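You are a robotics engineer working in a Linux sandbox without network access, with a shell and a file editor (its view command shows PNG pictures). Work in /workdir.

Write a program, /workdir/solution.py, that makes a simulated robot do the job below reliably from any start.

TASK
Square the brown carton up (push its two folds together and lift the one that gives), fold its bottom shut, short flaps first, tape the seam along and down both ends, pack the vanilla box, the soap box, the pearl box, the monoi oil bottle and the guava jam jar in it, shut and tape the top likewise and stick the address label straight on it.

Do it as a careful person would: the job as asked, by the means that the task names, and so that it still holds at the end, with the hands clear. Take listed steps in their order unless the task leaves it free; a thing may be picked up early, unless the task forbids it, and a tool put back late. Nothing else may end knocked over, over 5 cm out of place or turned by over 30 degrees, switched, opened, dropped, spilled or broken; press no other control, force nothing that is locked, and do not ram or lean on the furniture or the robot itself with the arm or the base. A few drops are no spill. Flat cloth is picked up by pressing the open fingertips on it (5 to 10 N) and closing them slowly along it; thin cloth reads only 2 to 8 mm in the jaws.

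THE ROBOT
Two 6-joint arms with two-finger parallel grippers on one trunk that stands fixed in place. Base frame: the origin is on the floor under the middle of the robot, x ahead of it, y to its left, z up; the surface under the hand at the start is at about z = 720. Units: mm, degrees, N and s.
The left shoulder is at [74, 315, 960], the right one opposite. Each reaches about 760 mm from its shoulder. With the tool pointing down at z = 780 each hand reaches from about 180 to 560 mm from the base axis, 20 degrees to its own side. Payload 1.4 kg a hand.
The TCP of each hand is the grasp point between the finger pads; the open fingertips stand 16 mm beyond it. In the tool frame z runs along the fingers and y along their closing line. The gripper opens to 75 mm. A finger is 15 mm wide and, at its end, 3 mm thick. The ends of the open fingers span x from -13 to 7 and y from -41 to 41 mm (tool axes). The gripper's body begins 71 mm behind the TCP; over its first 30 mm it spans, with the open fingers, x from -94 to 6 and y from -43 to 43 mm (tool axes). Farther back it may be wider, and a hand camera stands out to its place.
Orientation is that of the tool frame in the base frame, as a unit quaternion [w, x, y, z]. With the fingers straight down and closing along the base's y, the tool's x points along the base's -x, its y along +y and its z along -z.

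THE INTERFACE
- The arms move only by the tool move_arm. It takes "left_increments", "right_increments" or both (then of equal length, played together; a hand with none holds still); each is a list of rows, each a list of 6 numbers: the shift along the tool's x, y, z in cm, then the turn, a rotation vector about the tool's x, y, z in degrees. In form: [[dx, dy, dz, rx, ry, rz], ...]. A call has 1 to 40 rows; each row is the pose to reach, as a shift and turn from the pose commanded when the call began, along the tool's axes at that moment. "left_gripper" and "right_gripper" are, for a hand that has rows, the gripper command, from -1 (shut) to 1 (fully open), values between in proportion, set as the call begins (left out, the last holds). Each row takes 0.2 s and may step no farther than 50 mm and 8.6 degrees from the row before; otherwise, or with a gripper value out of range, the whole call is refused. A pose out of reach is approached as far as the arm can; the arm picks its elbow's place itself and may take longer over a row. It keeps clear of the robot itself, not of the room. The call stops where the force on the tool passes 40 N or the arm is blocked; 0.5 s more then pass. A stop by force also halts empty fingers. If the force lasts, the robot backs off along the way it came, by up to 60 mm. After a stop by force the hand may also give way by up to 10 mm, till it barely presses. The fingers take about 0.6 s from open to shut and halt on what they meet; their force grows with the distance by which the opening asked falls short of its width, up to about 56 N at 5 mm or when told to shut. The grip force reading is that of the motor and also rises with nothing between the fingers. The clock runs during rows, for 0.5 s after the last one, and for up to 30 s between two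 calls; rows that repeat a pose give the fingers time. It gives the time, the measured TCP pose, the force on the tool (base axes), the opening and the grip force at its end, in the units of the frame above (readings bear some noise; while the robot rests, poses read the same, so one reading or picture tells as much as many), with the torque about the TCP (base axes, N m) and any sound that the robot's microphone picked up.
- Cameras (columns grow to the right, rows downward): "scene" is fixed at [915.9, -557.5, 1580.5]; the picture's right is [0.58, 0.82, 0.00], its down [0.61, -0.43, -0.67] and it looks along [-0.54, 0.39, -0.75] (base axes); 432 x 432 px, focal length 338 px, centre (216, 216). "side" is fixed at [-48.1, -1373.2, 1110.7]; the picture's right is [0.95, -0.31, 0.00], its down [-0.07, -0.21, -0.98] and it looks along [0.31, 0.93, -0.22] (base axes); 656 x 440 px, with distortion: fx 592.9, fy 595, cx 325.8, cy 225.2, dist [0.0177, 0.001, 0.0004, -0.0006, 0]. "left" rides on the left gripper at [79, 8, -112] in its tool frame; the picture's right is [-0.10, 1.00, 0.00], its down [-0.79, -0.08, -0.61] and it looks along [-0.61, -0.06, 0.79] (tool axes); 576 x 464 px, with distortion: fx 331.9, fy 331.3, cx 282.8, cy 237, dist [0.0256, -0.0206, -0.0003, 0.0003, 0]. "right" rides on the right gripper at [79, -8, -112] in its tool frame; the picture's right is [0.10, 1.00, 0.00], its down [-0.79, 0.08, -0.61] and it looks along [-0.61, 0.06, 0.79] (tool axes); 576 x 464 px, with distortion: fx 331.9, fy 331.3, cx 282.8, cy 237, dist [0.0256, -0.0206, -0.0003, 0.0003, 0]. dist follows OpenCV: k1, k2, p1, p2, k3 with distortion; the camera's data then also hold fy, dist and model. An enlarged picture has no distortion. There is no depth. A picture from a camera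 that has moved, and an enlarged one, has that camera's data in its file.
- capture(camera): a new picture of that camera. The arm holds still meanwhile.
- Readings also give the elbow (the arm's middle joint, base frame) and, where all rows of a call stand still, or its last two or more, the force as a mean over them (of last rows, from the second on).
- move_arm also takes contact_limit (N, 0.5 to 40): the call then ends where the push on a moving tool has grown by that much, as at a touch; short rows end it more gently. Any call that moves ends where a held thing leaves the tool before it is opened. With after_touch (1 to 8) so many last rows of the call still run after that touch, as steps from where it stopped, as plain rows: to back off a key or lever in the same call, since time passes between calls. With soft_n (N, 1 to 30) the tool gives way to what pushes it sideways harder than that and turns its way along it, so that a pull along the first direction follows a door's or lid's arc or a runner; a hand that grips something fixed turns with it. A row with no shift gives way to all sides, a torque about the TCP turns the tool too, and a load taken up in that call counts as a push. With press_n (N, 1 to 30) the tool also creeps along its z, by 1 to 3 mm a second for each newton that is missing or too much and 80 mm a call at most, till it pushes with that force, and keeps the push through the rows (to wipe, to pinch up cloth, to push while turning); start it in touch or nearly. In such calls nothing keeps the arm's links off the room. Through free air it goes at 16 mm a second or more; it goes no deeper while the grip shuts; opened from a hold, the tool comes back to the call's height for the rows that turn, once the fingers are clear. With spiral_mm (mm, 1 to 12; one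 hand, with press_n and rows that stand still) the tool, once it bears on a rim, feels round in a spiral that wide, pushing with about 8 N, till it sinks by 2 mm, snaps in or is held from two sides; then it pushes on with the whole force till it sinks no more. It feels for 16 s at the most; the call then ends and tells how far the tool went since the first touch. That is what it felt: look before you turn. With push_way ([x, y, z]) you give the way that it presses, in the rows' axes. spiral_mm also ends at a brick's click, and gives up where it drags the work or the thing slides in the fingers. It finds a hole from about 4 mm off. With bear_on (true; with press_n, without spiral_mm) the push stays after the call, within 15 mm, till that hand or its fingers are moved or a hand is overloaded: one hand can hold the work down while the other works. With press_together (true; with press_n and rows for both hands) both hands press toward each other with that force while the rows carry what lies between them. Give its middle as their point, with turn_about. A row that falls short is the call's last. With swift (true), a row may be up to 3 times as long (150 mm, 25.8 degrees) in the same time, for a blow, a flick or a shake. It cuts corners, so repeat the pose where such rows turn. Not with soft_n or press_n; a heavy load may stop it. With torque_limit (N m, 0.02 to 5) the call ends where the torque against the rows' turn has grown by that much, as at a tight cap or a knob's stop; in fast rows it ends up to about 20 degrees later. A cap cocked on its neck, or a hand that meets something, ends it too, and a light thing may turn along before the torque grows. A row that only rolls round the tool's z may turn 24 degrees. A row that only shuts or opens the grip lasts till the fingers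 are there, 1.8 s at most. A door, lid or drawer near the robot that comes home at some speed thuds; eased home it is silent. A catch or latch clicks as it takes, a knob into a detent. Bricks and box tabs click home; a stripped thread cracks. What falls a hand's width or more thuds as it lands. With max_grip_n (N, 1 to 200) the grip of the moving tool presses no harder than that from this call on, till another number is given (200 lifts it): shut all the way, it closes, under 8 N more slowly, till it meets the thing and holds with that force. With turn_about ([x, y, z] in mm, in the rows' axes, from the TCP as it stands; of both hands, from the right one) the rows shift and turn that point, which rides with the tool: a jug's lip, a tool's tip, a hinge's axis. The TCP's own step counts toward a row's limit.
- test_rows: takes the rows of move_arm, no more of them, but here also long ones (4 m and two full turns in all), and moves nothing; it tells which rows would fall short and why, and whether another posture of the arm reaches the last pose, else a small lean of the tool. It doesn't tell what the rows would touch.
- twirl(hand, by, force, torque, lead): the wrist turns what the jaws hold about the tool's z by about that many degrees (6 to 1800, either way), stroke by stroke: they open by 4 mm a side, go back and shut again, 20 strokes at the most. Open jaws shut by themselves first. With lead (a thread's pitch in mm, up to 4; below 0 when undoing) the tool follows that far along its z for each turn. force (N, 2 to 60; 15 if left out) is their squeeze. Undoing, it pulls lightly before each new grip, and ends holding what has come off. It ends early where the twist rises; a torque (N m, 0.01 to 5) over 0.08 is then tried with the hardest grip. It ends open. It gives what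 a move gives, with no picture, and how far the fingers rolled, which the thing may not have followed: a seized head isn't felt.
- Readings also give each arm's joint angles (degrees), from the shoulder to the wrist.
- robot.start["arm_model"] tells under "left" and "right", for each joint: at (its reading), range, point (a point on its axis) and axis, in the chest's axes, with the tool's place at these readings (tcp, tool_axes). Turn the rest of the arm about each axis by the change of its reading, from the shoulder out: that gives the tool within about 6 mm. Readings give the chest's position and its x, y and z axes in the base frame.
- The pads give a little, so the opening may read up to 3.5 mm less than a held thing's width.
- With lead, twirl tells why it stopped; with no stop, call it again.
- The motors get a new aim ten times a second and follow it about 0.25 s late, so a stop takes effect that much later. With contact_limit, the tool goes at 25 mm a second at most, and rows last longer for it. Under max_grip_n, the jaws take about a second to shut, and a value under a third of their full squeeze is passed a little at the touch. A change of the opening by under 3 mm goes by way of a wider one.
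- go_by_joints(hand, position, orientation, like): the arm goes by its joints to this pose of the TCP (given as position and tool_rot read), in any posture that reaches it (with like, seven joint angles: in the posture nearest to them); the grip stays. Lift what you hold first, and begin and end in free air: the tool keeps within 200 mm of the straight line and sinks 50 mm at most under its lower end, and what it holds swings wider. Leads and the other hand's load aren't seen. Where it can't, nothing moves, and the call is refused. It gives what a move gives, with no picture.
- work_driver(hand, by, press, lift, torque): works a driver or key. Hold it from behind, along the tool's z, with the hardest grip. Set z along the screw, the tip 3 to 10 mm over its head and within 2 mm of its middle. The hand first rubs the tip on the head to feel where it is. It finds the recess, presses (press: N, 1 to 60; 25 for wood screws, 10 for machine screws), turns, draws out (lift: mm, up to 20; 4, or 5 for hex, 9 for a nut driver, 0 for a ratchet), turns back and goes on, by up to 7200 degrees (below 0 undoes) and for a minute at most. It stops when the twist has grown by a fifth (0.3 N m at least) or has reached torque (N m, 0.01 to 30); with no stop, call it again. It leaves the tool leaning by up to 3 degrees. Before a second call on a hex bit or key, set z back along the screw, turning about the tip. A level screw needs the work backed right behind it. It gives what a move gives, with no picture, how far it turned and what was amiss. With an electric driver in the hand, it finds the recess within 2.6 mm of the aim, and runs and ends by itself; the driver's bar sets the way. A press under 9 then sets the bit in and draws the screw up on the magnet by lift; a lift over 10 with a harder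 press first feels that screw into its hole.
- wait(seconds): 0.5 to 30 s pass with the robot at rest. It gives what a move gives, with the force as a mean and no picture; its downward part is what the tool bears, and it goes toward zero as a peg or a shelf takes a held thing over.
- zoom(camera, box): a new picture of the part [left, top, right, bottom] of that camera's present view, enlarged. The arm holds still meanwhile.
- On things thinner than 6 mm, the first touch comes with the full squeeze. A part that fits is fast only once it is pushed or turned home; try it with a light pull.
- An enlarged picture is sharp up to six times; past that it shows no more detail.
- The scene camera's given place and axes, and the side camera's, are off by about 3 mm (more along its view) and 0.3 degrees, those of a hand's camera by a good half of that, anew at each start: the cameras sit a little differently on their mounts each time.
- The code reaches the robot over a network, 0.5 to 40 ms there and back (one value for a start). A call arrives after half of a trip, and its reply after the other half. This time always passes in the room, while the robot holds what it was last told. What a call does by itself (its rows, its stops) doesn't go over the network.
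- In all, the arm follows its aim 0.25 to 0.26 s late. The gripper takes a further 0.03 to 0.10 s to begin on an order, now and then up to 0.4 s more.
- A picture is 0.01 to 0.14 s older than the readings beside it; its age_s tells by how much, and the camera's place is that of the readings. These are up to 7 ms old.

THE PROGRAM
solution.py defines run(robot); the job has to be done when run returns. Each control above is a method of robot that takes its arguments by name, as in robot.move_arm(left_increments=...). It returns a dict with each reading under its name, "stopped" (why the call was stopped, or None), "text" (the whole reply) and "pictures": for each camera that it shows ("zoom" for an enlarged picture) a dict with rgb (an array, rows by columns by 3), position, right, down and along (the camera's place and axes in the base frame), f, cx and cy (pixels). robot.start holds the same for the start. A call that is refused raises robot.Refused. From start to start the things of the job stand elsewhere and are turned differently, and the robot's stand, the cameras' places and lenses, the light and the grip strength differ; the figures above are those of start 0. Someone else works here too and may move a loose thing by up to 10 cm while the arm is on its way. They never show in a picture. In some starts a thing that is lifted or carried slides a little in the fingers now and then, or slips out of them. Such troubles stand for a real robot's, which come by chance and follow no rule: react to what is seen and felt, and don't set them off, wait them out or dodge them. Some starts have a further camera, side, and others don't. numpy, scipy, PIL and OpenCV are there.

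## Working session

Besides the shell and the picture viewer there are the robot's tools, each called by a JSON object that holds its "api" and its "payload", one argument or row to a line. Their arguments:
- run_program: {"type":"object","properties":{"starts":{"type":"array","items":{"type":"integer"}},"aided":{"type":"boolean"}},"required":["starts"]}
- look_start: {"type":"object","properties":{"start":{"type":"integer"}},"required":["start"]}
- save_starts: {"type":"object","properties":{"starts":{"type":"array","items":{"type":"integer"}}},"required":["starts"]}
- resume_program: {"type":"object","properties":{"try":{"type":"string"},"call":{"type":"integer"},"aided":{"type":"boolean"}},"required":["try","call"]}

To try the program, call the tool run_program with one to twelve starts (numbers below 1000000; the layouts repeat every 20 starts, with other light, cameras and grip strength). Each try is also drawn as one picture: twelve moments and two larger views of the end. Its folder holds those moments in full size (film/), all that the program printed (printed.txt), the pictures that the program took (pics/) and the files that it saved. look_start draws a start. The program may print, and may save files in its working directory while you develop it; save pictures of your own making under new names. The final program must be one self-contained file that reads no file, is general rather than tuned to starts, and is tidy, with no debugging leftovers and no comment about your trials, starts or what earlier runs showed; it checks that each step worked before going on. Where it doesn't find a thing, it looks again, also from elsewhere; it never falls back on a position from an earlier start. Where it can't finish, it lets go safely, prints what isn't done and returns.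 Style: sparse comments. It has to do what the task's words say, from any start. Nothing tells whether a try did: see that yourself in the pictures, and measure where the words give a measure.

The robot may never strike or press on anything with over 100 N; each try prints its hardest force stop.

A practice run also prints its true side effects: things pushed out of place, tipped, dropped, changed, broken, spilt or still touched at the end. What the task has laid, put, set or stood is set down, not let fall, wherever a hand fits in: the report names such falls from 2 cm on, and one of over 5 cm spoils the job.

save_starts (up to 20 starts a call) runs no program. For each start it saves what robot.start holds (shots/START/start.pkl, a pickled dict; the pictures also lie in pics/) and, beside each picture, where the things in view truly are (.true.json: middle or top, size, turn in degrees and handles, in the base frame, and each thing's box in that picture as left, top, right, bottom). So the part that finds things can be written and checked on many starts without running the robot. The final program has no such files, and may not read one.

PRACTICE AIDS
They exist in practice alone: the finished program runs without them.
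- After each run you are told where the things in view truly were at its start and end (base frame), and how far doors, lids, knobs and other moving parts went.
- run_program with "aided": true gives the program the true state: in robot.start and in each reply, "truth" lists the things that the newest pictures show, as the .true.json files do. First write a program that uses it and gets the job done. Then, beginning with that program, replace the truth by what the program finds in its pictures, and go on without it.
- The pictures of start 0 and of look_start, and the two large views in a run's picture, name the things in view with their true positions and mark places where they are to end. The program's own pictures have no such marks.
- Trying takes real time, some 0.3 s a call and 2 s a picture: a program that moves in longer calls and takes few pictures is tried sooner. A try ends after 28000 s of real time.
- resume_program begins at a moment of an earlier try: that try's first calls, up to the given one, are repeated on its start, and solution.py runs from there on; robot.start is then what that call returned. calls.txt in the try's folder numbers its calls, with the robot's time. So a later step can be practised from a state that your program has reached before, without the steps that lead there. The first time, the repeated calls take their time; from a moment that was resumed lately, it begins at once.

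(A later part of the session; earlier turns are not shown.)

{"api": "run_program", "payload": {
  "starts": [120,121,122,123,124,125,126,127,128,129,131,135],
  "aided": true
}}

```text
start 120: the program ran to its end; ended at 974 s after 605 calls; force stops 1, the hardest at 40 N; side effects: none; picture: runs/082_start120/film.png
truly, at the start (base frame, mm): brown carton middle [405.0, 35.0, 722.0], turned -90.0 degrees; vanilla box middle [488.0, -574.0, 733.0], turned 179.0 degrees; brown carton inside top [355.0, 35.0, 808.0], turned -90.0 degrees; soap box middle [349.0, 301.0, 734.0], turned -39.0 degrees; pearl box middle [313.0, 402.0, 737.0], turned 36.0 degrees; monoi oil bottle middle [242.0, 315.0, 759.0], turned 64.0 degrees; guava jam jar middle [444.0, 419.0, 753.0], turned -56.0 degrees; address label middle [565.0, 295.0, 795.0], turned -90.0 degrees; brown carton back bottom flap middle [306.0, -135.0, 732.0], turned to 0.0 degrees (shut 90.0, open 0.0); brown carton front bottom flap middle [306.0, 35.0, 722.0], turned to 0.0 degrees (shut 90.0, open 0.0); brown carton left bottom flap middle [310.0, 70.0, 729.0], turned to 0.0 degrees (shut 90.0, open 0.0); brown carton right bottom flap middle [310.0, -170.0, 725.0], turned to -0.0 degrees (shut 90.0, open 0.0); brown carton back wall middle [405.0, -135.0, 732.0], turned to 178.0 degrees (shut 90.0, open 0.0); brown carton left wall middle [405.0, 70.0, 729.0], turned to 2.0 degrees (shut 90.0, open 0.0); brown carton right wall middle [405.0, -170.0, 725.0], turned to 2.0 degrees (shut 90.0, open 0.0); brown carton back top flap middle [504.0, -135.0, 732.0], turned to 0.0 degrees (shut 90.0, open 0.0)
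truly, at the end (base frame, mm): brown carton middle [446.0, -144.0, 777.0], turned -167.0 degrees; vanilla box middle [378.0, -22.0, 740.0], turned 14.0 degrees; brown carton inside top [426.0, -60.0, 728.0], turned -167.0 degrees; soap box middle [493.0, -6.0, 741.0], turned 13.0 degrees; pearl box middle [507.0, -71.0, 745.0], turned 104.0 degrees; monoi oil bottle middle [435.0, -109.0, 762.0], turned 72.0 degrees; guava jam jar middle [433.0, -62.0, 756.0], turned -61.0 degrees; address label middle [420.0, -33.0, 835.0], turned -80.0 degrees; blue tape gun middle [409.0, -379.0, 749.0], turned 10.0 degrees
truly, parts that move: brown carton back bottom flap turns from 90 (shut) to 0 (open) degrees: 0 at the start, 0 to 90.3 on the way, 90 at the end; brown carton front bottom flap turns from 90 (shut) to 0 (open) degrees: 0 at the start, -2.6 to 90.3 on the way, 90 at the end; brown carton left bottom flap turns from 90 (shut) to 0 (open) degrees: 0 at the start, 0 to 148.3 on the way, 89.7 at the end; brown carton right bottom flap turns from 90 (shut) to 0 (open) degrees: -0 at the start, -0 to 148.2 on the way, 89.7 at the end; brown carton back wall turns from 90 (shut) to 0 (open) degrees: 178 at the start, 45 to 178 on the way, 92.3 at the end; brown carton left wall turns from 90 (shut) to 0 (open) degrees: 2 at the start, 2 to 95.1 on the way, 87.7 at the end; brown carton right wall turns from 90 (shut) to 0 (open) degrees: 2 at the start, 2 to 135 on the way, 87.7 at the end; brown carton back top flap turns from 90 (shut) to 0 (open) degrees: 0 at the start, -1.4 to 90.3 on the way, 90.3 at the end

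start 121: the program ran to its end; ended at 824 s after 568 calls; force stops 0; side effects: none; picture: runs/082_start121/film.png
truly, at the start (base frame, mm): brown carton middle [355.0, -15.0, 722.0], turned -90.0 degrees; vanilla box middle [448.0, -581.0, 733.0], turned 2.0 degrees; brown carton inside top [305.0, -15.0, 808.0], turned -90.0 degrees; soap box middle [385.0, 188.0, 734.0], turned 98.0 degrees; pearl box middle [334.0, 296.0, 737.0], turned 106.0 degrees; monoi oil bottle middle [276.0, 212.0, 759.0], turned -108.0 degrees; guava jam jar middle [409.0, 378.0, 753.0], turned -61.0 degrees; address label middle [515.0, 245.0, 795.0], turned -90.0 degrees; brown carton left bottom flap middle [260.0, 20.0, 729.0], turned to 0.0 degrees (shut 90.0, open 0.0); brown carton front bottom flap middle [256.0, -15.0, 722.0], turned to 0.0 degrees (shut 90.0, open 0.0); brown carton left wall middle [355.0, 20.0, 729.0], turned to 2.0 degrees (shut 90.0, open 0.0); brown carton back bottom flap middle [256.0, -185.0, 732.0], turned to 0.0 degrees (shut 90.0, open 0.0); brown carton back wall middle [355.0, -185.0, 732.0], turned to 178.0 degrees (shut 90.0, open 0.0); label feeder middle [541.0, 245.0, 757.0], turned -90.0 degrees; brown carton right bottom flap middle [260.0, -220.0, 725.0], turned to -0.0 degrees (shut 90.0, open 0.0); brown carton left top flap middle [450.0, 20.0, 729.0], turned to 0.0 degrees (shut 90.0, open 0.0)
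truly, at the end (base frame, mm): brown carton middle [318.0, -40.0, 777.0], turned 111.0 degrees; vanilla box middle [423.0, 45.0, 740.0], turned 113.0 degrees; brown carton inside top [399.0, -8.0, 728.0], turned 111.0 degrees; soap box middle [462.0, -65.0, 741.0], turned 112.0 degrees; pearl box middle [334.0, 296.0, 737.0], turned 106.0 degrees; monoi oil bottle middle [276.0, 212.0, 759.0], turned -109.0 degrees; guava jam jar middle [409.0, 378.0, 753.0], turned -61.0 degrees; address label middle [515.0, 245.0, 795.0], turned -90.0 degrees; blue tape gun middle [373.0, -420.0, 749.0], turned 10.0 degrees; brown carton right top flap middle [353.0, 108.0, 872.0], turned to 0.0 degrees (shut 90.0, open 0.0); brown carton left top flap middle [443.0, -118.0, 872.0], turned to -0.0 degrees (shut 90.0, open 0.0)
truly, parts that move: brown carton left bottom flap turns from 90 (shut) to 0 (open) degrees: 0 at the start, 0 to 148.5 on the way, 89.9 at the end; brown carton front bottom flap turns from 90 (shut) to 0 (open) degrees: 0 at the start, -2.7 to 90.3 on the way, 90.2 at the end; brown carton left wall turns from 90 (shut) to 0 (open) degrees: 2 at the start, 2 to 95.7 on the way, 87.7 at the end; brown carton back bottom flap turns from 90 (shut) to 0 (open) degrees: 0 at the start, -1.5 to 90.3 on the way, 90 at the end; brown carton back wall turns from 90 (shut) to 0 (open) degrees: 178 at the start, 45 to 178 on the way, 92.3 at the end; brown carton right bottom flap turns from 90 (shut) to 0 (open) degrees: -0 at the start, -0 to 150 on the way, 89.9 at the end; brown carton left top flap turns from 90 (shut) to 0 (open) degrees: 0 at the start, 0 to 0 on the way, -0 at the end; brown carton front top flap turns from 90 (shut) to 0 (open) degrees: 0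 at the start, -0.8 to 3 on the way, -0.7 at the end
440, in pack_all
    self.pack(side, name)
    ~~~~~~~~~^^^^^^^^^^^^
  File "solution.py", line 2416, in pack
    raise Trouble("the %s is not packed" % name)
sol.Trouble: the pearl box is not packed

start 122: the program ran to its end; ended at 1113 s after 665 calls; force stops 0; side effects: none; picture: runs/082_start122/film.png
truly, at the start (base frame, mm): brown carton middle [361.0, 122.0, 722.0], turned -76.0 degrees; vanilla box middle [586.0, -456.0, 733.0], turned -177.0 degrees; brown carton inside top [312.0, 110.0, 808.0], turned -76.0 degrees; soap box middle [335.0, 559.0, 734.0], turned 159.0 degrees; pearl box middle [273.0, 361.0, 737.0], turned 83.0 degrees; monoi oil bottle middle [260.0, 434.0, 759.0], turned 38.0 degrees; guava jam jar middle [436.0, 321.0, 753.0], turned -180.0 degrees; address label middle [533.0, 423.0, 795.0], turned -99.0 degrees; brown carton front bottom flap middle [265.0, 98.0, 722.0], turned to 0.0 degrees (shut 90.0, open 0.0); brown carton left bottom flap middle [260.0, 133.0, 729.0], turned to 0.0 degrees (shut 90.0, open 0.0); brown carton back bottom flap middle [305.0, -67.0, 732.0], turned to 0.0 degrees (shut 90.0, open 0.0); brown carton left wall middle [352.0, 156.0, 729.0], turned to 2.0 degrees (shut 90.0, open 0.0); brown carton back wall middle [401.0, -43.0, 732.0], turned to 178.0 degrees (shut 90.0, open 0.0); brown carton front top flap middle [457.0, 146.0, 722.0], turned to 0.0 degrees (shut 90.0, open 0.0); brown carton left top flap middle [444.0, 179.0, 729.0], turned to 0.0 degrees (shut 90.0, open 0.0); brown carton back top flap middle [497.0, -19.0, 732.0], turned to 0.0 degrees (shut 90.0, open 0.0)
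truly, at the end (base frame, mm): brown carton middle [415.0, -46.0, 777.0], turned 166.0 degrees; vanilla box middle [401.0, 94.0, 740.0], turned -14.0 degrees; brown carton inside top [436.0, 38.0, 728.0], turned 166.0 degrees; soap box middle [521.0, 58.0, 741.0], turned 164.0 degrees; pearl box middle [500.0, -6.0, 745.0], turned -15.0 degrees; monoi oil bottle middle [419.0, 0.0, 762.0], turned -7.0 degrees; guava jam jar middle [439.0, 36.0, 756.0], turned 138.0 degrees; address label middle [444.0, 71.0, 836.0], turned -106.0 degrees; blue tape gun middle [405.0, -269.0, 749.0], turned 3.0 degrees; label feeder middle [559.0, 419.0, 757.0], turned -99.0 degrees; red tea towel middle [405.0, -769.0, 744.0]
truly, parts that move: brown carton front bottom flap turns from 90 (shut) to 0 (open) degrees: 0 at the start, -2.5 to 90.3 on the way, 90 at the end; brown carton left bottom flap turns from 90 (shut) to 0 (open) degrees: 0 at the start, 0 to 151 on the way, 89.7 at the end; brown carton back bottom flap turns from 90 (shut) to 0 (open) degrees: 0 at the start, -1.4 to 90.3 on the way, 90 at the end; brown carton left wall turns from 90 (shut) to 0 (open) degrees: 2 at the start, 2 to 94.4 on the way, 87.8 at the end; brown carton back wall turns from 90 (shut) to 0 (open) degrees: 178 at the start, 45 to 178 on the way, 92.2 at the end; brown carton front top flap turns from 90 (shut) to 0 (open) degrees: 0 at the start, -1.9 to 90.3 on the way, 90.1 at the end; brown carton left top flap turns from 90 (shut) to 0 (open) degrees: 0 at the start, -1.4 to 140.3 on the way, 89.9 at the end; brown carton back top flap turns from 90 (shut) to 0 (open) degrees: 0 at the start, -1.9 to 90.3 on the way, 90.2 at the end

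start 123: the program ran to its end; ended at 1059 s after 676 calls; force stops 0; side effects: none; picture: runs/082_start123/film.png
truly, at the start (base frame, mm): brown carton middle [491.0, 6.0, 722.0], turned -87.0 degrees; vanilla box middle [696.0, -559.0, 733.0], turned -4.0 degrees; brown carton inside top [442.0, 4.0, 808.0], turned -87.0 degrees; soap box middle [597.0, 310.0, 734.0], turned 3.0 degrees; pearl box middle [504.0, 431.0, 737.0], turned -10.0 degrees; monoi oil bottle middle [561.0, 198.0, 759.0], turned -173.0 degrees; guava jam jar middle [427.0, 403.0, 753.0], turned -156.0 degrees; address label middle [700.0, 337.0, 795.0], turned -106.0 degrees; brown carton front bottom flap middle [393.0, 2.0, 722.0], turned to 0.0 degrees (shut 90.0, open 0.0); brown carton left bottom flap middle [395.0, 37.0, 729.0], turned to 0.0 degrees (shut 90.0, open 0.0); brown carton back bottom flap middle [400.0, -168.0, 732.0], turned to 0.0 degrees (shut 90.0, open 0.0); brown carton right bottom flap middle [406.0, -203.0, 725.0], turned to -0.0 degrees (shut 90.0, open 0.0); brown carton left wall middle [490.0, 41.0, 729.0], turned to 2.0 degrees (shut 90.0, open 0.0); brown carton back wall middle [499.0, -163.0, 732.0], turned to 178.0 degrees (shut 90.0, open 0.0); brown carton right wall middle [500.0, -199.0, 725.0], turned to 2.0 degrees (shut 90.0, open 0.0); brown carton left top flap middle [585.0, 46.0, 729.0], turned to 0.0 degrees (shut 90.0, open 0.0)
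truly, at the end (base frame, mm): brown carton middle [480.0, -202.0, 777.0], turned -180.0 degrees; vanilla box middle [428.0, -69.0, 740.0], turned -179.0 degrees; brown carton inside top [479.0, -115.0, 728.0], turned -180.0 degrees; soap box middle [551.0, -74.0, 741.0], turned -1.0 degrees; pearl box middle [553.0, -142.0, 745.0], turned 0.0 degrees; monoi oil bottle middle [469.0, -156.0, 762.0], turned -111.0 degrees; guava jam jar middle [487.0, -116.0, 756.0], turned -170.0 degrees; address label middle [489.0, -75.0, 835.0], turned -92.0 degrees; brown carton right top flap middle [398.0, -114.0, 829.0], turned to 90.0 degrees (shut 90.0, open 0.0); brown carton front top flap middle [479.0, -158.0, 833.0], turned to 90.1 degrees (shut 90.0, open 0.0); brown carton right wall middle [354.0, -115.0, 777.0], turned to 88.0 degrees (shut 90.0, open 0.0)
truly, parts that move: brown carton front bottom flap turns from 90 (shut) to 0 (open) degrees: 0 at the start, -3.2 to 90.3 on the way, 90 at the end; brown carton left bottom flap turns from 90 (shut) to 0 (open) degrees: 0 at the start, 0 to 150.1 on the way, 89.7 at the end; brown carton back bottom flap turns from 90 (shut) to 0 (open) degrees: 0 at the start, 0 to 90.3 on the way, 90 at the end; brown carton right bottom flap turns from 90 (shut) to 0 (open) degrees: -0 at the start, -0 to 146.2 on the way, 89.7 at the end; brown carton left wall turns from 90 (shut) to 0 (open) degrees: 2 at the start, 2 to 94.5 on the way, 88 at the end; brown carton back wall turns from 90 (shut) to 0 (open) degrees: 178 at the start, 45 to 178 on the way, 92 at the end; brown carton right wall turns from 90 (shut) to 0 (open) degrees: 2 at the start, 2 to 135 on the way, 88 at the end; brown carton left top flap turns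 from 90 (shut) to 0 (open) degrees: 0 at the start, 0 to 140.3 on the way, 90 at the end

start 124: the program ran to its end; ended at 1118 s after 705 calls; force stops 0; side effects: none; picture: runs/082_start124/film.png
truly, at the start (base frame, mm): brown carton middle [505.0, -15.0, 722.0], turned -90.0 degrees; vanilla box middle [598.0, -626.0, 733.0], turned 85.0 degrees; brown carton inside top [455.0, -15.0, 808.0], turned -90.0 degrees; soap box middle [423.0, 372.0, 734.0], turned -88.0 degrees; pearl box middle [570.0, 337.0, 737.0], turned -66.0 degrees; monoi oil bottle middle [371.0, 208.0, 759.0], turned 152.0 degrees; guava jam jar middle [494.0, 256.0, 753.0], turned -117.0 degrees; address label middle [665.0, 245.0, 795.0], turned -90.0 degrees; brown carton back bottom flap middle [406.0, -185.0, 732.0], turned to 0.0 degrees (shut 90.0, open 0.0); brown carton front bottom flap middle [406.0, -15.0, 722.0], turned to 0.0 degrees (shut 90.0, open 0.0); brown carton left bottom flap middle [410.0, 20.0, 729.0], turned to 0.0 degrees (shut 90.0, open 0.0); brown carton right bottom flap middle [410.0, -220.0, 725.0], turned to -0.0 degrees (shut 90.0, open 0.0); brown carton back wall middle [505.0, -185.0, 732.0], turned to 178.0 degrees (shut 90.0, open 0.0); brown carton left wall middle [505.0, 20.0, 729.0], turned to 2.0 degrees (shut 90.0, open 0.0); brown carton right wall middle [505.0, -220.0, 725.0], turned to 2.0 degrees (shut 90.0, open 0.0)
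truly, at the end (base frame, mm): brown carton middle [451.0, -175.0, 777.0], turned -171.0 degrees; vanilla box middle [391.0, -46.0, 740.0], turned 8.0 degrees; brown carton inside top [438.0, -89.0, 728.0], turned -171.0 degrees; soap box middle [508.0, -34.0, 741.0], turned -170.0 degrees; pearl box middle [519.0, -104.0, 745.0], turned 6.0 degrees; monoi oil bottle middle [435.0, -127.0, 762.0], turned 125.0 degrees; guava jam jar middle [447.0, -86.0, 756.0], turned -104.0 degrees; address label middle [439.0, -58.0, 835.0], turned -83.0 degrees
truly, parts that move: brown carton back bottom flap turns from 90 (shut) to 0 (open) degrees: 0 at the start, -2.6 to 90.3 on the way, 90 at the end; brown carton front bottom flap turns from 90 (shut) to 0 (open) degrees: 0 at the start, -3.3 to 90.3 on the way, 90 at the end; brown carton left bottom flap turns from 90 (shut) to 0 (open) degrees: 0 at the start, 0 to 150.6 on the way, 89.7 at the end; brown carton right bottom flap turns from 90 (shut) to 0 (open) degrees: -0 at the start, -0 to 146.6 on the way, 89.7 at the end; brown carton back wall turns from 90 (shut) to 0 (open) degrees: 178 at the start, 45 to 178 on the way, 92.2 at the end; brown carton left wall turns from 90 (shut) to 0 (open) degrees: 2 at the start, 2 to 93.5 on the way, 87.8 at the end; brown carton right wall turns from 90 (shut) to 0 (open) degrees: 2 at the start, 2 to 135 on the way, 87.8 at the end; brown carton left top flap turns from 90 (shut) to 0 (open) degrees: 0 at the start, -1.5 to 140.3 on the way, 90 at the end

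start 125: the program ran to its end; ended at 997 s after 617 calls; force stops 0; side effects: none; picture: runs/082_start125/film.png
truly, at the start (base frame, mm): brown carton middle [425.0, 64.0, 722.0], turned -89.0 degrees; vanilla box middle [309.0, -573.0, 733.0], turned 1.0 degrees; brown carton inside top [375.0, 64.0, 808.0], turned -89.0 degrees; soap box middle [406.0, 448.0, 734.0], turned -144.0 degrees; pearl box middle [390.0, 292.0, 737.0], turned 131.0 degrees; monoi oil bottle middle [308.0, 315.0, 759.0], turned -168.0 degrees; guava jam jar middle [274.0, 398.0, 753.0], turned -116.0 degrees; address label middle [532.0, 364.0, 795.0], turned -91.0 degrees; blue tape gun middle [435.0, -401.0, 749.0], turned 17.0 degrees; brown carton right bottom flap middle [332.0, -142.0, 725.0], turned to -0.0 degrees (shut 90.0, open 0.0); brown carton right wall middle [427.0, -141.0, 725.0], turned to 2.0 degrees (shut 90.0, open 0.0); brown carton back bottom flap middle [328.0, -107.0, 732.0], turned to 0.0 degrees (shut 90.0, open 0.0); brown carton back wall middle [427.0, -106.0, 732.0], turned to 178.0 degrees (shut 90.0, open 0.0); brown carton right top flap middle [522.0, -140.0, 725.0], turned to -0.0 degrees (shut 90.0, open 0.0); brown carton back top flap middle [526.0, -105.0, 732.0], turned to 0.0 degrees (shut 90.0, open 0.0); label feeder middle [558.0, 364.0, 757.0], turned -91.0 degrees
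truly, at the end (base frame, mm): brown carton middle [435.0, -137.0, 777.0], turned -166.0 degrees; vanilla box middle [360.0, -17.0, 740.0], turned -166.0 degrees; brown carton inside top [415.0, -53.0, 728.0], turned -166.0 degrees; soap box middle [477.0, 4.0, 741.0], turned -166.0 degrees; pearl box middle [489.0, -64.0, 745.0], turned -164.0 degrees; monoi oil bottle middle [416.0, -94.0, 762.0], turned -158.0 degrees; guava jam jar middle [419.0, -54.0, 756.0], turned -128.0 degrees; address label middle [399.0, -27.0, 836.0], turned -78.0 degrees; blue tape gun middle [433.0, -403.0, 749.0], turned 17.0 degrees; label feeder middle [558.0, 364.0, 757.0], turned -91.0 degrees
truly, parts that move: brown carton right bottom flap turns from 90 (shut) to 0 (open) degrees: -0 at the start, -0 to 152.1 on the way, 89.7 at the end; brown carton right wall turns from 90 (shut) to 0 (open) degrees: 2 at the start, 2 to 135 on the way, 87.8 at the end; brown carton back bottom flap turns from 90 (shut) to 0 (open) degrees: 0 at the start, -1.5 to 90.3 on the way, 90 at the end; brown carton back wall turns from 90 (shut) to 0 (open) degrees: 178 at the start, 45 to 178 on the way, 92.2 at the end; brown carton right top flap turns from 90 (shut) to 0 (open) degrees: -0 at the start, -0 to 149 on the way, 90.5 at the end; brown carton back top flap turns from 90 (shut) to 0 (open) degrees: 0 at the start, -1 to 90.3 on the way, 90.3 at the end; brown carton left bottom flap turns from 90 (shut) to 0 (open) degrees: 0 at the start, 0 to 150.3 on the way, 89.7 at the end; brown carton front bottom flap turns from 90 (shut) to 0 (open) degrees: 0 at the start, -2.7 to 90.3 on the way, 90 at the end

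start 126: the program ran to its end; ended at 841 s after 524 calls; force stops 0; side effects: none; picture: runs/082_start126/film.png
truly, at the start (base frame, mm): brown carton middle [456.0, 64.0, 722.0], turned -88.0 degrees; vanilla box middle [457.0, -503.0, 733.0], turned -61.0 degrees; brown carton inside top [407.0, 62.0, 808.0], turned -88.0 degrees; soap box middle [443.0, 496.0, 734.0], turned 4.0 degrees; pearl box middle [569.0, 336.0, 737.0], turned 176.0 degrees; monoi oil bottle middle [448.0, 268.0, 759.0], turned 7.0 degrees; guava jam jar middle [355.0, 304.0, 753.0], turned -82.0 degrees; address label middle [668.0, 336.0, 795.0], turned -94.0 degrees; brown carton back bottom flap middle [363.0, -109.0, 732.0], turned to 0.0 degrees (shut 90.0, open 0.0); brown carton right bottom flap middle [368.0, -144.0, 725.0], turned to -0.0 degrees (shut 90.0, open 0.0); brown carton front bottom flap middle [358.0, 61.0, 722.0], turned to 0.0 degrees (shut 90.0, open 0.0); brown carton left bottom flap middle [360.0, 96.0, 729.0], turned to 0.0 degrees (shut 90.0, open 0.0); brown carton back wall middle [462.0, -106.0, 732.0], turned to 178.0 degrees (shut 90.0, open 0.0); brown carton right wall middle [463.0, -141.0, 725.0], turned to 2.0 degrees (shut 90.0, open 0.0); brown carton left wall middle [455.0, 99.0, 729.0], turned to 2.0 degrees (shut 90.0, open 0.0); brown carton back top flap middle [561.0, -103.0, 732.0], turned to 0.0 degrees (shut 90.0, open 0.0)
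truly, at the end (base frame, mm): brown carton middle [459.0, -193.0, 777.0], turned -177.0 degrees; vanilla box middle [398.0, -61.0, 740.0], turned -179.0 degrees; brown carton inside top [455.0, -106.0, 728.0], turned -177.0 degrees; soap box middle [526.0, -61.0, 741.0], turned 1.0 degrees; pearl box middle [532.0, -129.0, 745.0], turned -177.0 degrees; monoi oil bottle middle [450.0, -147.0, 762.0], turned 12.0 degrees; guava jam jar middle [464.0, -108.0, 756.0], turned -81.0 degrees; address label middle [668.0, 336.0, 795.0], turned -94.0 degrees; brown carton front top flap middle [458.0, -160.0, 860.0], turned to 50.7 degrees (shut 90.0, open 0.0); brown carton right top flap middle [374.0, -109.0, 830.0], turned to 88.9 degrees (shut 90.0, open 0.0); blue tape gun middle [555.0, -551.0, 747.0], turned -48.0 degrees; brown carton right wall middle [331.0, -112.0, 777.0], turned to 87.9 degrees (shut 90.0, open 0.0)
truly, parts that move: brown carton back bottom flap turns from 90 (shut) to 0 (open) degrees: 0 at the start, 0 to 90.3 on the way, 90 at the end; brown carton right bottom flap turns from 90 (shut) to 0 (open) degrees: -0 at the start, -0 to 151.1 on the way, 89.7 at the end; brown carton front bottom flap turns from 90 (shut) to 0 (open) degrees: 0 at the start, -2.6 to 90.3 on the way, 90 at the end; brown carton left bottom flap turns from 90 (shut) to 0 (open) degrees: 0 at the start, 0 to 145.9 on the way, 89.7 at the end; brown carton back wall turns from 90 (shut) to 0 (open) degrees: 178 at the start, 45 to 178 on the way, 92.1 at the end; brown carton right wall turns from 90 (shut) to 0 (open) degrees: 2 at the start, 2 to 135 on the way, 87.9 at the end; brown carton left wall turns from 90 (shut) to 0 (open) degrees: 2 at the start,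 2 to 93.4 on the way, 87.9 at the end; brown carton back top flap turns from 90 (shut) to 0 (open) degrees: 0 at the start, -0.3 to 90.3 on the way, 53.4 at the end
ws)
    ~~~~~~~~~~~^^^^^^^^^^^^^^^^^^^^^^^^^^^^^^^^^^^^^^^^
  File "solution.py", line 1363, in search
    raise Trouble("not to be found: " + ", ".join(names))
sol.Trouble: not to be found: tape gun

start 127: the program ran to its end; ended at 1032 s after 634 calls; force stops 0; side effects: none; picture: runs/082_start127/film.png
truly, at the start (base frame, mm): brown carton middle [508.0, 110.0, 722.0], turned -86.0 degrees; vanilla box middle [598.0, -545.0, 733.0], turned -101.0 degrees; brown carton inside top [458.0, 107.0, 808.0], turned -86.0 degrees; soap box middle [526.0, 409.0, 734.0], turned 165.0 degrees; pearl box middle [530.0, 291.0, 737.0], turned 79.0 degrees; monoi oil bottle middle [405.0, 310.0, 759.0], turned 10.0 degrees; guava jam jar middle [407.0, 381.0, 753.0], turned -163.0 degrees; address label middle [666.0, 331.0, 795.0], turned -107.0 degrees; brown carton left bottom flap middle [411.0, 139.0, 729.0], turned to 0.0 degrees (shut 90.0, open 0.0); brown carton front bottom flap middle [409.0, 104.0, 722.0], turned to 0.0 degrees (shut 90.0, open 0.0); brown carton back bottom flap middle [420.0, -66.0, 732.0], turned to 0.0 degrees (shut 90.0, open 0.0); brown carton left wall middle [506.0, 145.0, 729.0], turned to 2.0 degrees (shut 90.0, open 0.0); brown carton right bottom flap middle [426.0, -101.0, 725.0], turned to -0.0 degrees (shut 90.0, open 0.0); brown carton back wall middle [519.0, -59.0, 732.0], turned to 178.0 degrees (shut 90.0, open 0.0); brown carton left top flap middle [600.0, 151.0, 729.0], turned to 0.0 degrees (shut 90.0, open 0.0); brown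 carton right wall middle [521.0, -95.0, 725.0], turned to 2.0 degrees (shut 90.0, open 0.0)
truly, at the end (base frame, mm): brown carton middle [439.0, -200.0, 777.0], turned -177.0 degrees; vanilla box middle [385.0, -71.0, 740.0], turned -178.0 degrees; brown carton inside top [435.0, -113.0, 728.0], turned -177.0 degrees; soap box middle [506.0, -69.0, 741.0], turned 180.0 degrees; pearl box middle [506.0, -137.0, 745.0], turned -86.0 degrees; monoi oil bottle middle [431.0, -157.0, 762.0], turned 34.0 degrees; guava jam jar middle [445.0, -113.0, 756.0], turned -172.0 degrees; address label middle [438.0, -71.0, 835.0], turned -88.0 degrees
truly, parts that move: brown carton left bottom flap turns from 90 (shut) to 0 (open) degrees: 0 at the start, 0 to 150.9 on the way, 89.7 at the end; brown carton front bottom flap turns from 90 (shut) to 0 (open) degrees: 0 at the start, -2.7 to 90.3 on the way, 90 at the end; brown carton back bottom flap turns from 90 (shut) to 0 (open) degrees: 0 at the start, -0.6 to 90.3 on the way, 90 at the end; brown carton left wall turns from 90 (shut) to 0 (open) degrees: 2 at the start, 2 to 95 on the way, 87.7 at the end; brown carton right bottom flap turns from 90 (shut) to 0 (open) degrees: -0 at the start, -0 to 144 on the way, 89.7 at the end; brown carton back wall turns from 90 (shut) to 0 (open) degrees: 178 at the start, 45 to 178 on the way, 92.3 at the end; brown carton left top flap turns from 90 (shut) to 0 (open) degrees: 0 at the start, 0 to 140.3 on the way, 90 at the end; brown carton right wall turns from 90 (shut) to 0 (open) degrees: 2 at the start, 2 to 135 on the way, 87.7 at the end

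start 128: the program ran to its end; ended at 1043 s after 645 calls; force stops 0; side effects: none; picture: runs/082_start128/film.png
truly, at the start (base frame, mm): brown carton middle [493.0, 56.0, 722.0], turned -88.0 degrees; vanilla box middle [610.0, -491.0, 733.0], turned -177.0 degrees; brown carton inside top [443.0, 54.0, 808.0], turned -88.0 degrees; soap box middle [657.0, 409.0, 734.0], turned -17.0 degrees; pearl box middle [477.0, 435.0, 737.0], turned -83.0 degrees; monoi oil bottle middle [482.0, 234.0, 759.0], turned 141.0 degrees; guava jam jar middle [554.0, 322.0, 753.0], turned 82.0 degrees; address label middle [758.0, 367.0, 795.0], turned -92.0 degrees; brown carton front bottom flap middle [394.0, 52.0, 722.0], turned to 0.0 degrees (shut 90.0, open 0.0); brown carton back bottom flap middle [401.0, -117.0, 732.0], turned to 0.0 degrees (shut 90.0, open 0.0); brown carton left bottom flap middle [396.0, 88.0, 729.0], turned to 0.0 degrees (shut 90.0, open 0.0); brown carton right bottom flap middle [406.0, -152.0, 725.0], turned to -0.0 degrees (shut 90.0, open 0.0); brown carton back wall middle [500.0, -113.0, 732.0], turned to 178.0 degrees (shut 90.0, open 0.0); brown carton left wall middle [491.0, 92.0, 729.0], turned to 2.0 degrees (shut 90.0, open 0.0); brown carton right wall middle [501.0, -149.0, 725.0], turned to 2.0 degrees (shut 90.0, open 0.0); brown carton left top flap middle [586.0, 95.0, 729.0], turned to 0.0 degrees (shut 90.0, open 0.0)
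truly, at the end (base frame, mm): brown carton middle [460.0, -222.0, 777.0], turned 179.0 degrees; vanilla box middle [416.0, -90.0, 740.0], turned -2.0 degrees; brown carton inside top [462.0, -135.0, 728.0], turned 179.0 degrees; soap box middle [536.0, -95.0, 741.0], turned -1.0 degrees; pearl box middle [530.0, -162.0, 745.0], turned -89.0 degrees; monoi oil bottle middle [460.0, -176.0, 762.0], turned -138.0 degrees; guava jam jar middle [472.0, -137.0, 756.0], turned 81.0 degrees; address label middle [462.0, -92.0, 835.0], turned -91.0 degrees
truly, parts that move: brown carton front bottom flap turns from 90 (shut) to 0 (open) degrees: 0 at the start, -2.6 to 90.3 on the way, 90 at the end; brown carton back bottom flap turns from 90 (shut) to 0 (open) degrees: 0 at the start, -2 to 90.3 on the way, 90 at the end; brown carton left bottom flap turns from 90 (shut) to 0 (open) degrees: 0 at the start, 0 to 147.9 on the way, 89.7 at the end; brown carton right bottom flap turns from 90 (shut) to 0 (open) degrees: -0 at the start, -0 to 144.3 on the way, 89.7 at the end; brown carton back wall turns from 90 (shut) to 0 (open) degrees: 178 at the start, 45 to 178 on the way, 91 at the end; brown carton left wall turns from 90 (shut) to 0 (open) degrees: 2 at the start, 2 to 93.6 on the way, 89 at the end; brown carton right wall turns from 90 (shut) to 0 (open) degrees: 2 at the start, 2 to 135 on the way, 89 at the end; brown carton left top flap turns from 90 (shut) to 0 (open) degrees: 0 at the start, 0 to 140.3 on the way, 90 at the end

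start 129: the program ran to its end; ended at 967 s after 583 calls; force stops 0; side effects: none; picture: runs/082_start129/film.png
truly, at the start (base frame, mm): brown carton middle [396.0, 164.0, 722.0], turned -67.0 degrees; vanilla box middle [377.0, -466.0, 733.0], turned -153.0 degrees; brown carton inside top [350.0, 145.0, 808.0], turned -67.0 degrees; soap box middle [425.0, 373.0, 734.0], turned 24.0 degrees; pearl box middle [290.0, 401.0, 737.0], turned 171.0 degrees; monoi oil bottle middle [286.0, 559.0, 759.0], turned -2.0 degrees; guava jam jar middle [440.0, 555.0, 753.0], turned 145.0 degrees; address label middle [549.0, 437.0, 795.0], turned -90.0 degrees; brown carton back bottom flap middle [370.0, -31.0, 732.0], turned to 0.0 degrees (shut 90.0, open 0.0); brown carton right bottom flap middle [387.0, -62.0, 725.0], turned to -0.0 degrees (shut 90.0, open 0.0); brown carton front bottom flap middle [305.0, 126.0, 722.0], turned to 0.0 degrees (shut 90.0, open 0.0); brown carton left bottom flap middle [295.0, 160.0, 729.0], turned to 0.0 degrees (shut 90.0, open 0.0); brown carton back wall middle [461.0, 7.0, 732.0], turned to 178.0 degrees (shut 90.0, open 0.0); brown carton right wall middle [475.0, -26.0, 725.0], turned to 2.0 degrees (shut 90.0, open 0.0); brown carton left wall middle [382.0, 196.0, 729.0], turned to 2.0 degrees (shut 90.0, open 0.0); brown carton back top flap middle [553.0, 45.0, 732.0], turned to 0.0 degrees (shut 90.0, open 0.0)
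truly, at the end (base frame, mm): brown carton middle [455.0, -160.0, 777.0], turned -172.0 degrees; vanilla box middle [392.0, -32.0, 740.0], turned 8.0 degrees; brown carton inside top [443.0, -74.0, 728.0], turned -172.0 degrees; soap box middle [511.0, -28.0, 741.0], turned 9.0 degrees; pearl box middle [523.0, -96.0, 745.0], turned 98.0 degrees; monoi oil bottle middle [444.0, -124.0, 762.0], turned -44.0 degrees; guava jam jar middle [455.0, -80.0, 758.0], turned 121.0 degrees; address label middle [443.0, -33.0, 835.0], turned -83.0 degrees; blue tape gun middle [442.0, -243.0, 749.0], turned 11.0 degrees; red tea towel middle [405.0, -769.0, 744.0]; label feeder middle [575.0, 437.0, 757.0], turned -90.0 degrees
truly, parts that move: brown carton back bottom flap turns from 90 (shut) to 0 (open) degrees: 0 at the start, -2.1 to 90.3 on the way, 90 at the end; brown carton right bottom flap turns from 90 (shut) to 0 (open) degrees: -0 at the start, -0 to 149.6 on the way, 89.7 at the end; brown carton front bottom flap turns from 90 (shut) to 0 (open) degrees: 0 at the start, -2.8 to 90.3 on the way, 90 at the end; brown carton left bottom flap turns from 90 (shut) to 0 (open) degrees: 0 at the start, 0 to 148.2 on the way, 89.7 at the end; brown carton back wall turns from 90 (shut) to 0 (open) degrees: 178 at the start, 45 to 178 on the way, 92.2 at the end; brown carton right wall turns from 90 (shut) to 0 (open) degrees: 2 at the start, 2 to 135 on the way, 87.8 at the end; brown carton left wall turns from 90 (shut) to 0 (open) degrees: 2 at the start, 2 to 93.5 on the way, 87.8 at the end; brown carton back top flap turns from 90 (shut) to 0 (open) degrees: 0 at the start, -1 to 90.3 on the way, 90.3 at the end

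start 131: the program ran to its end; ended at 1004 s after 609 calls; force stops 0; side effects: none; picture: runs/082_start131/film.png
truly, at the start (base frame, mm): brown carton middle [377.0, 29.0, 722.0], turned -94.0 degrees; vanilla box middle [484.0, -526.0, 733.0], turned -48.0 degrees; brown carton inside top [328.0, 33.0, 808.0], turned -94.0 degrees; soap box middle [467.0, 229.0, 734.0], turned -14.0 degrees; pearl box middle [507.0, 386.0, 737.0], turned -12.0 degrees; monoi oil bottle middle [431.0, 461.0, 759.0], turned 40.0 degrees; guava jam jar middle [286.0, 310.0, 753.0], turned 147.0 degrees; address label middle [602.0, 300.0, 795.0], turned -75.0 degrees; blue tape gun middle [515.0, -370.0, 749.0], turned 6.0 degrees; brown carton right wall middle [362.0, -176.0, 725.0], turned to 2.0 degrees (shut 90.0, open 0.0); brown carton right bottom flap middle [268.0, -168.0, 725.0], turned to -0.0 degrees (shut 90.0, open 0.0); brown carton back wall middle [365.0, -140.0, 732.0], turned to 178.0 degrees (shut 90.0, open 0.0); brown carton back bottom flap middle [266.0, -133.0, 732.0], turned to 0.0 degrees (shut 90.0, open 0.0); brown carton right top flap middle [457.0, -182.0, 725.0], turned to -0.0 degrees (shut 90.0, open 0.0); brown carton back top flap middle [463.0, -148.0, 732.0], turned to 0.0 degrees (shut 90.0, open 0.0)
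truly, at the end (base frame, mm): brown carton middle [411.0, -134.0, 777.0], turned -167.0 degrees; vanilla box middle [339.0, -14.0, 740.0], turned -167.0 degrees; brown carton inside top [392.0, -49.0, 728.0], turned -167.0 degrees; soap box middle [455.0, 2.0, 741.0], turned 13.0 degrees; pearl box middle [466.0, -64.0, 745.0], turned 16.0 degrees; monoi oil bottle middle [395.0, -93.0, 762.0], turned 29.0 degrees; guava jam jar middle [401.0, -48.0, 756.0], turned 158.0 degrees; address label middle [389.0, -5.0, 835.0], turned -76.0 degrees
truly, parts that move: brown carton right wall turns from 90 (shut) to 0 (open) degrees: 2 at the start, 2 to 135 on the way, 87.8 at the end; brown carton right bottom flap turns from 90 (shut) to 0 (open) degrees: -0 at the start, -0 to 146.6 on the way, 89.7 at the end; brown carton back wall turns from 90 (shut) to 0 (open) degrees: 178 at the start, 45 to 178 on the way, 92.2 at the end; brown carton back bottom flap turns from 90 (shut) to 0 (open) degrees: 0 at the start, -2.8 to 90.3 on the way, 90 at the end; brown carton right top flap turns from 90 (shut) to 0 (open) degrees: -0 at the start, -0 to 149.9 on the way, 91 at the end; brown carton back top flap turns from 90 (shut) to 0 (open) degrees: 0 at the start, -0.9 to 90.3 on the way, 90.3 at the end; brown carton left wall turns from 90 (shut) to 0 (open) degrees: 2 at the start, 2 to 96.2 on the way, 87.8 at the end; brown carton left bottom flap turns from 90 (shut) to 0 (open) degrees: 0 at the start, 0 to 148.6 on the way, 89.7 at the end

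start 135: the program ran to its end; ended at 997 s after 606 calls; force stops 0; side effects: none; picture: runs/082_start135/film.png
truly, at the start (base frame, mm): brown carton middle [347.0, 112.0, 722.0], turned -82.0 degrees; vanilla box middle [510.0, -451.0, 733.0], turned -13.0 degrees; brown carton inside top [298.0, 105.0, 808.0], turned -82.0 degrees; soap box middle [366.0, 527.0, 734.0], turned -6.0 degrees; pearl box middle [442.0, 397.0, 737.0], turned 23.0 degrees; monoi oil bottle middle [514.0, 269.0, 759.0], turned 136.0 degrees; guava jam jar middle [309.0, 413.0, 753.0], turned 110.0 degrees; address label middle [588.0, 422.0, 795.0], turned -82.0 degrees; brown carton back bottom flap middle [274.0, -70.0, 732.0], turned to 0.0 degrees (shut 90.0, open 0.0); brown carton front bottom flap middle [249.0, 98.0, 722.0], turned to 0.0 degrees (shut 90.0, open 0.0); brown carton back wall middle [372.0, -56.0, 732.0], turned to 178.0 degrees (shut 90.0, open 0.0); brown carton left bottom flap middle [248.0, 133.0, 729.0], turned to 0.0 degrees (shut 90.0, open 0.0); brown carton left wall middle [342.0, 147.0, 729.0], turned to 2.0 degrees (shut 90.0, open 0.0); brown carton back top flap middle [469.0, -42.0, 732.0], turned to 0.0 degrees (shut 90.0, open 0.0); brown carton left top flap middle [436.0, 161.0, 729.0], turned to 0.0 degrees (shut 90.0, open 0.0); brown carton front top flap middle [445.0, 126.0, 722.0], turned to 0.0 degrees (shut 90.0, open 0.0)
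truly, at the end (base frame, mm): brown carton middle [390.0, -47.0, 777.0], turned 165.0 degrees; vanilla box middle [376.0, 93.0, 740.0], turned 165.0 degrees; brown carton inside top [413.0, 36.0, 728.0], turned 165.0 degrees; soap box middle [493.0, 55.0, 741.0], turned -14.0 degrees; pearl box middle [475.0, -9.0, 745.0], turned -13.0 degrees; monoi oil bottle middle [396.0, -2.0, 763.0], turned 174.0 degrees; guava jam jar middle [423.0, 33.0, 756.0], turned 69.0 degrees; address label middle [420.0, 70.0, 835.0], turned -105.0 degrees; blue tape gun middle [446.0, -253.0, 749.0], turned 8.0 degrees; red tea towel middle [405.0, -769.0, 744.0]
truly, parts that move: brown carton back bottom flap turns from 90 (shut) to 0 (open) degrees: 0 at the start, 0 to 90.3 on the way, 90 at the end; brown carton front bottom flap turns from 90 (shut) to 0 (open) degrees: 0 at the start, -2.6 to 90.3 on the way, 90 at the end; brown carton back wall turns from 90 (shut) to 0 (open) degrees: 178 at the start, 45 to 178 on the way, 92.2 at the end; brown carton left bottom flap turns from 90 (shut) to 0 (open) degrees: 0 at the start, 0 to 151.9 on the way, 89.7 at the end; brown carton left wall turns from 90 (shut) to 0 (open) degrees: 2 at the start, 2 to 135 on the way, 87.8 at the end; brown carton back top flap turns from 90 (shut) to 0 (open) degrees: 0 at the start, -0.6 to 90.3 on the way, 90.3 at the end; brown carton left top flap turns from 90 (shut) to 0 (open) degrees: 0 at the start, 0 to 140.3 on the way, 90 at the end; brown carton front top flap turns from 90 (shut) to 0 (open) degrees: 0 at the start, -1.1 to 90.3 on the way, 90.1 at the end
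```

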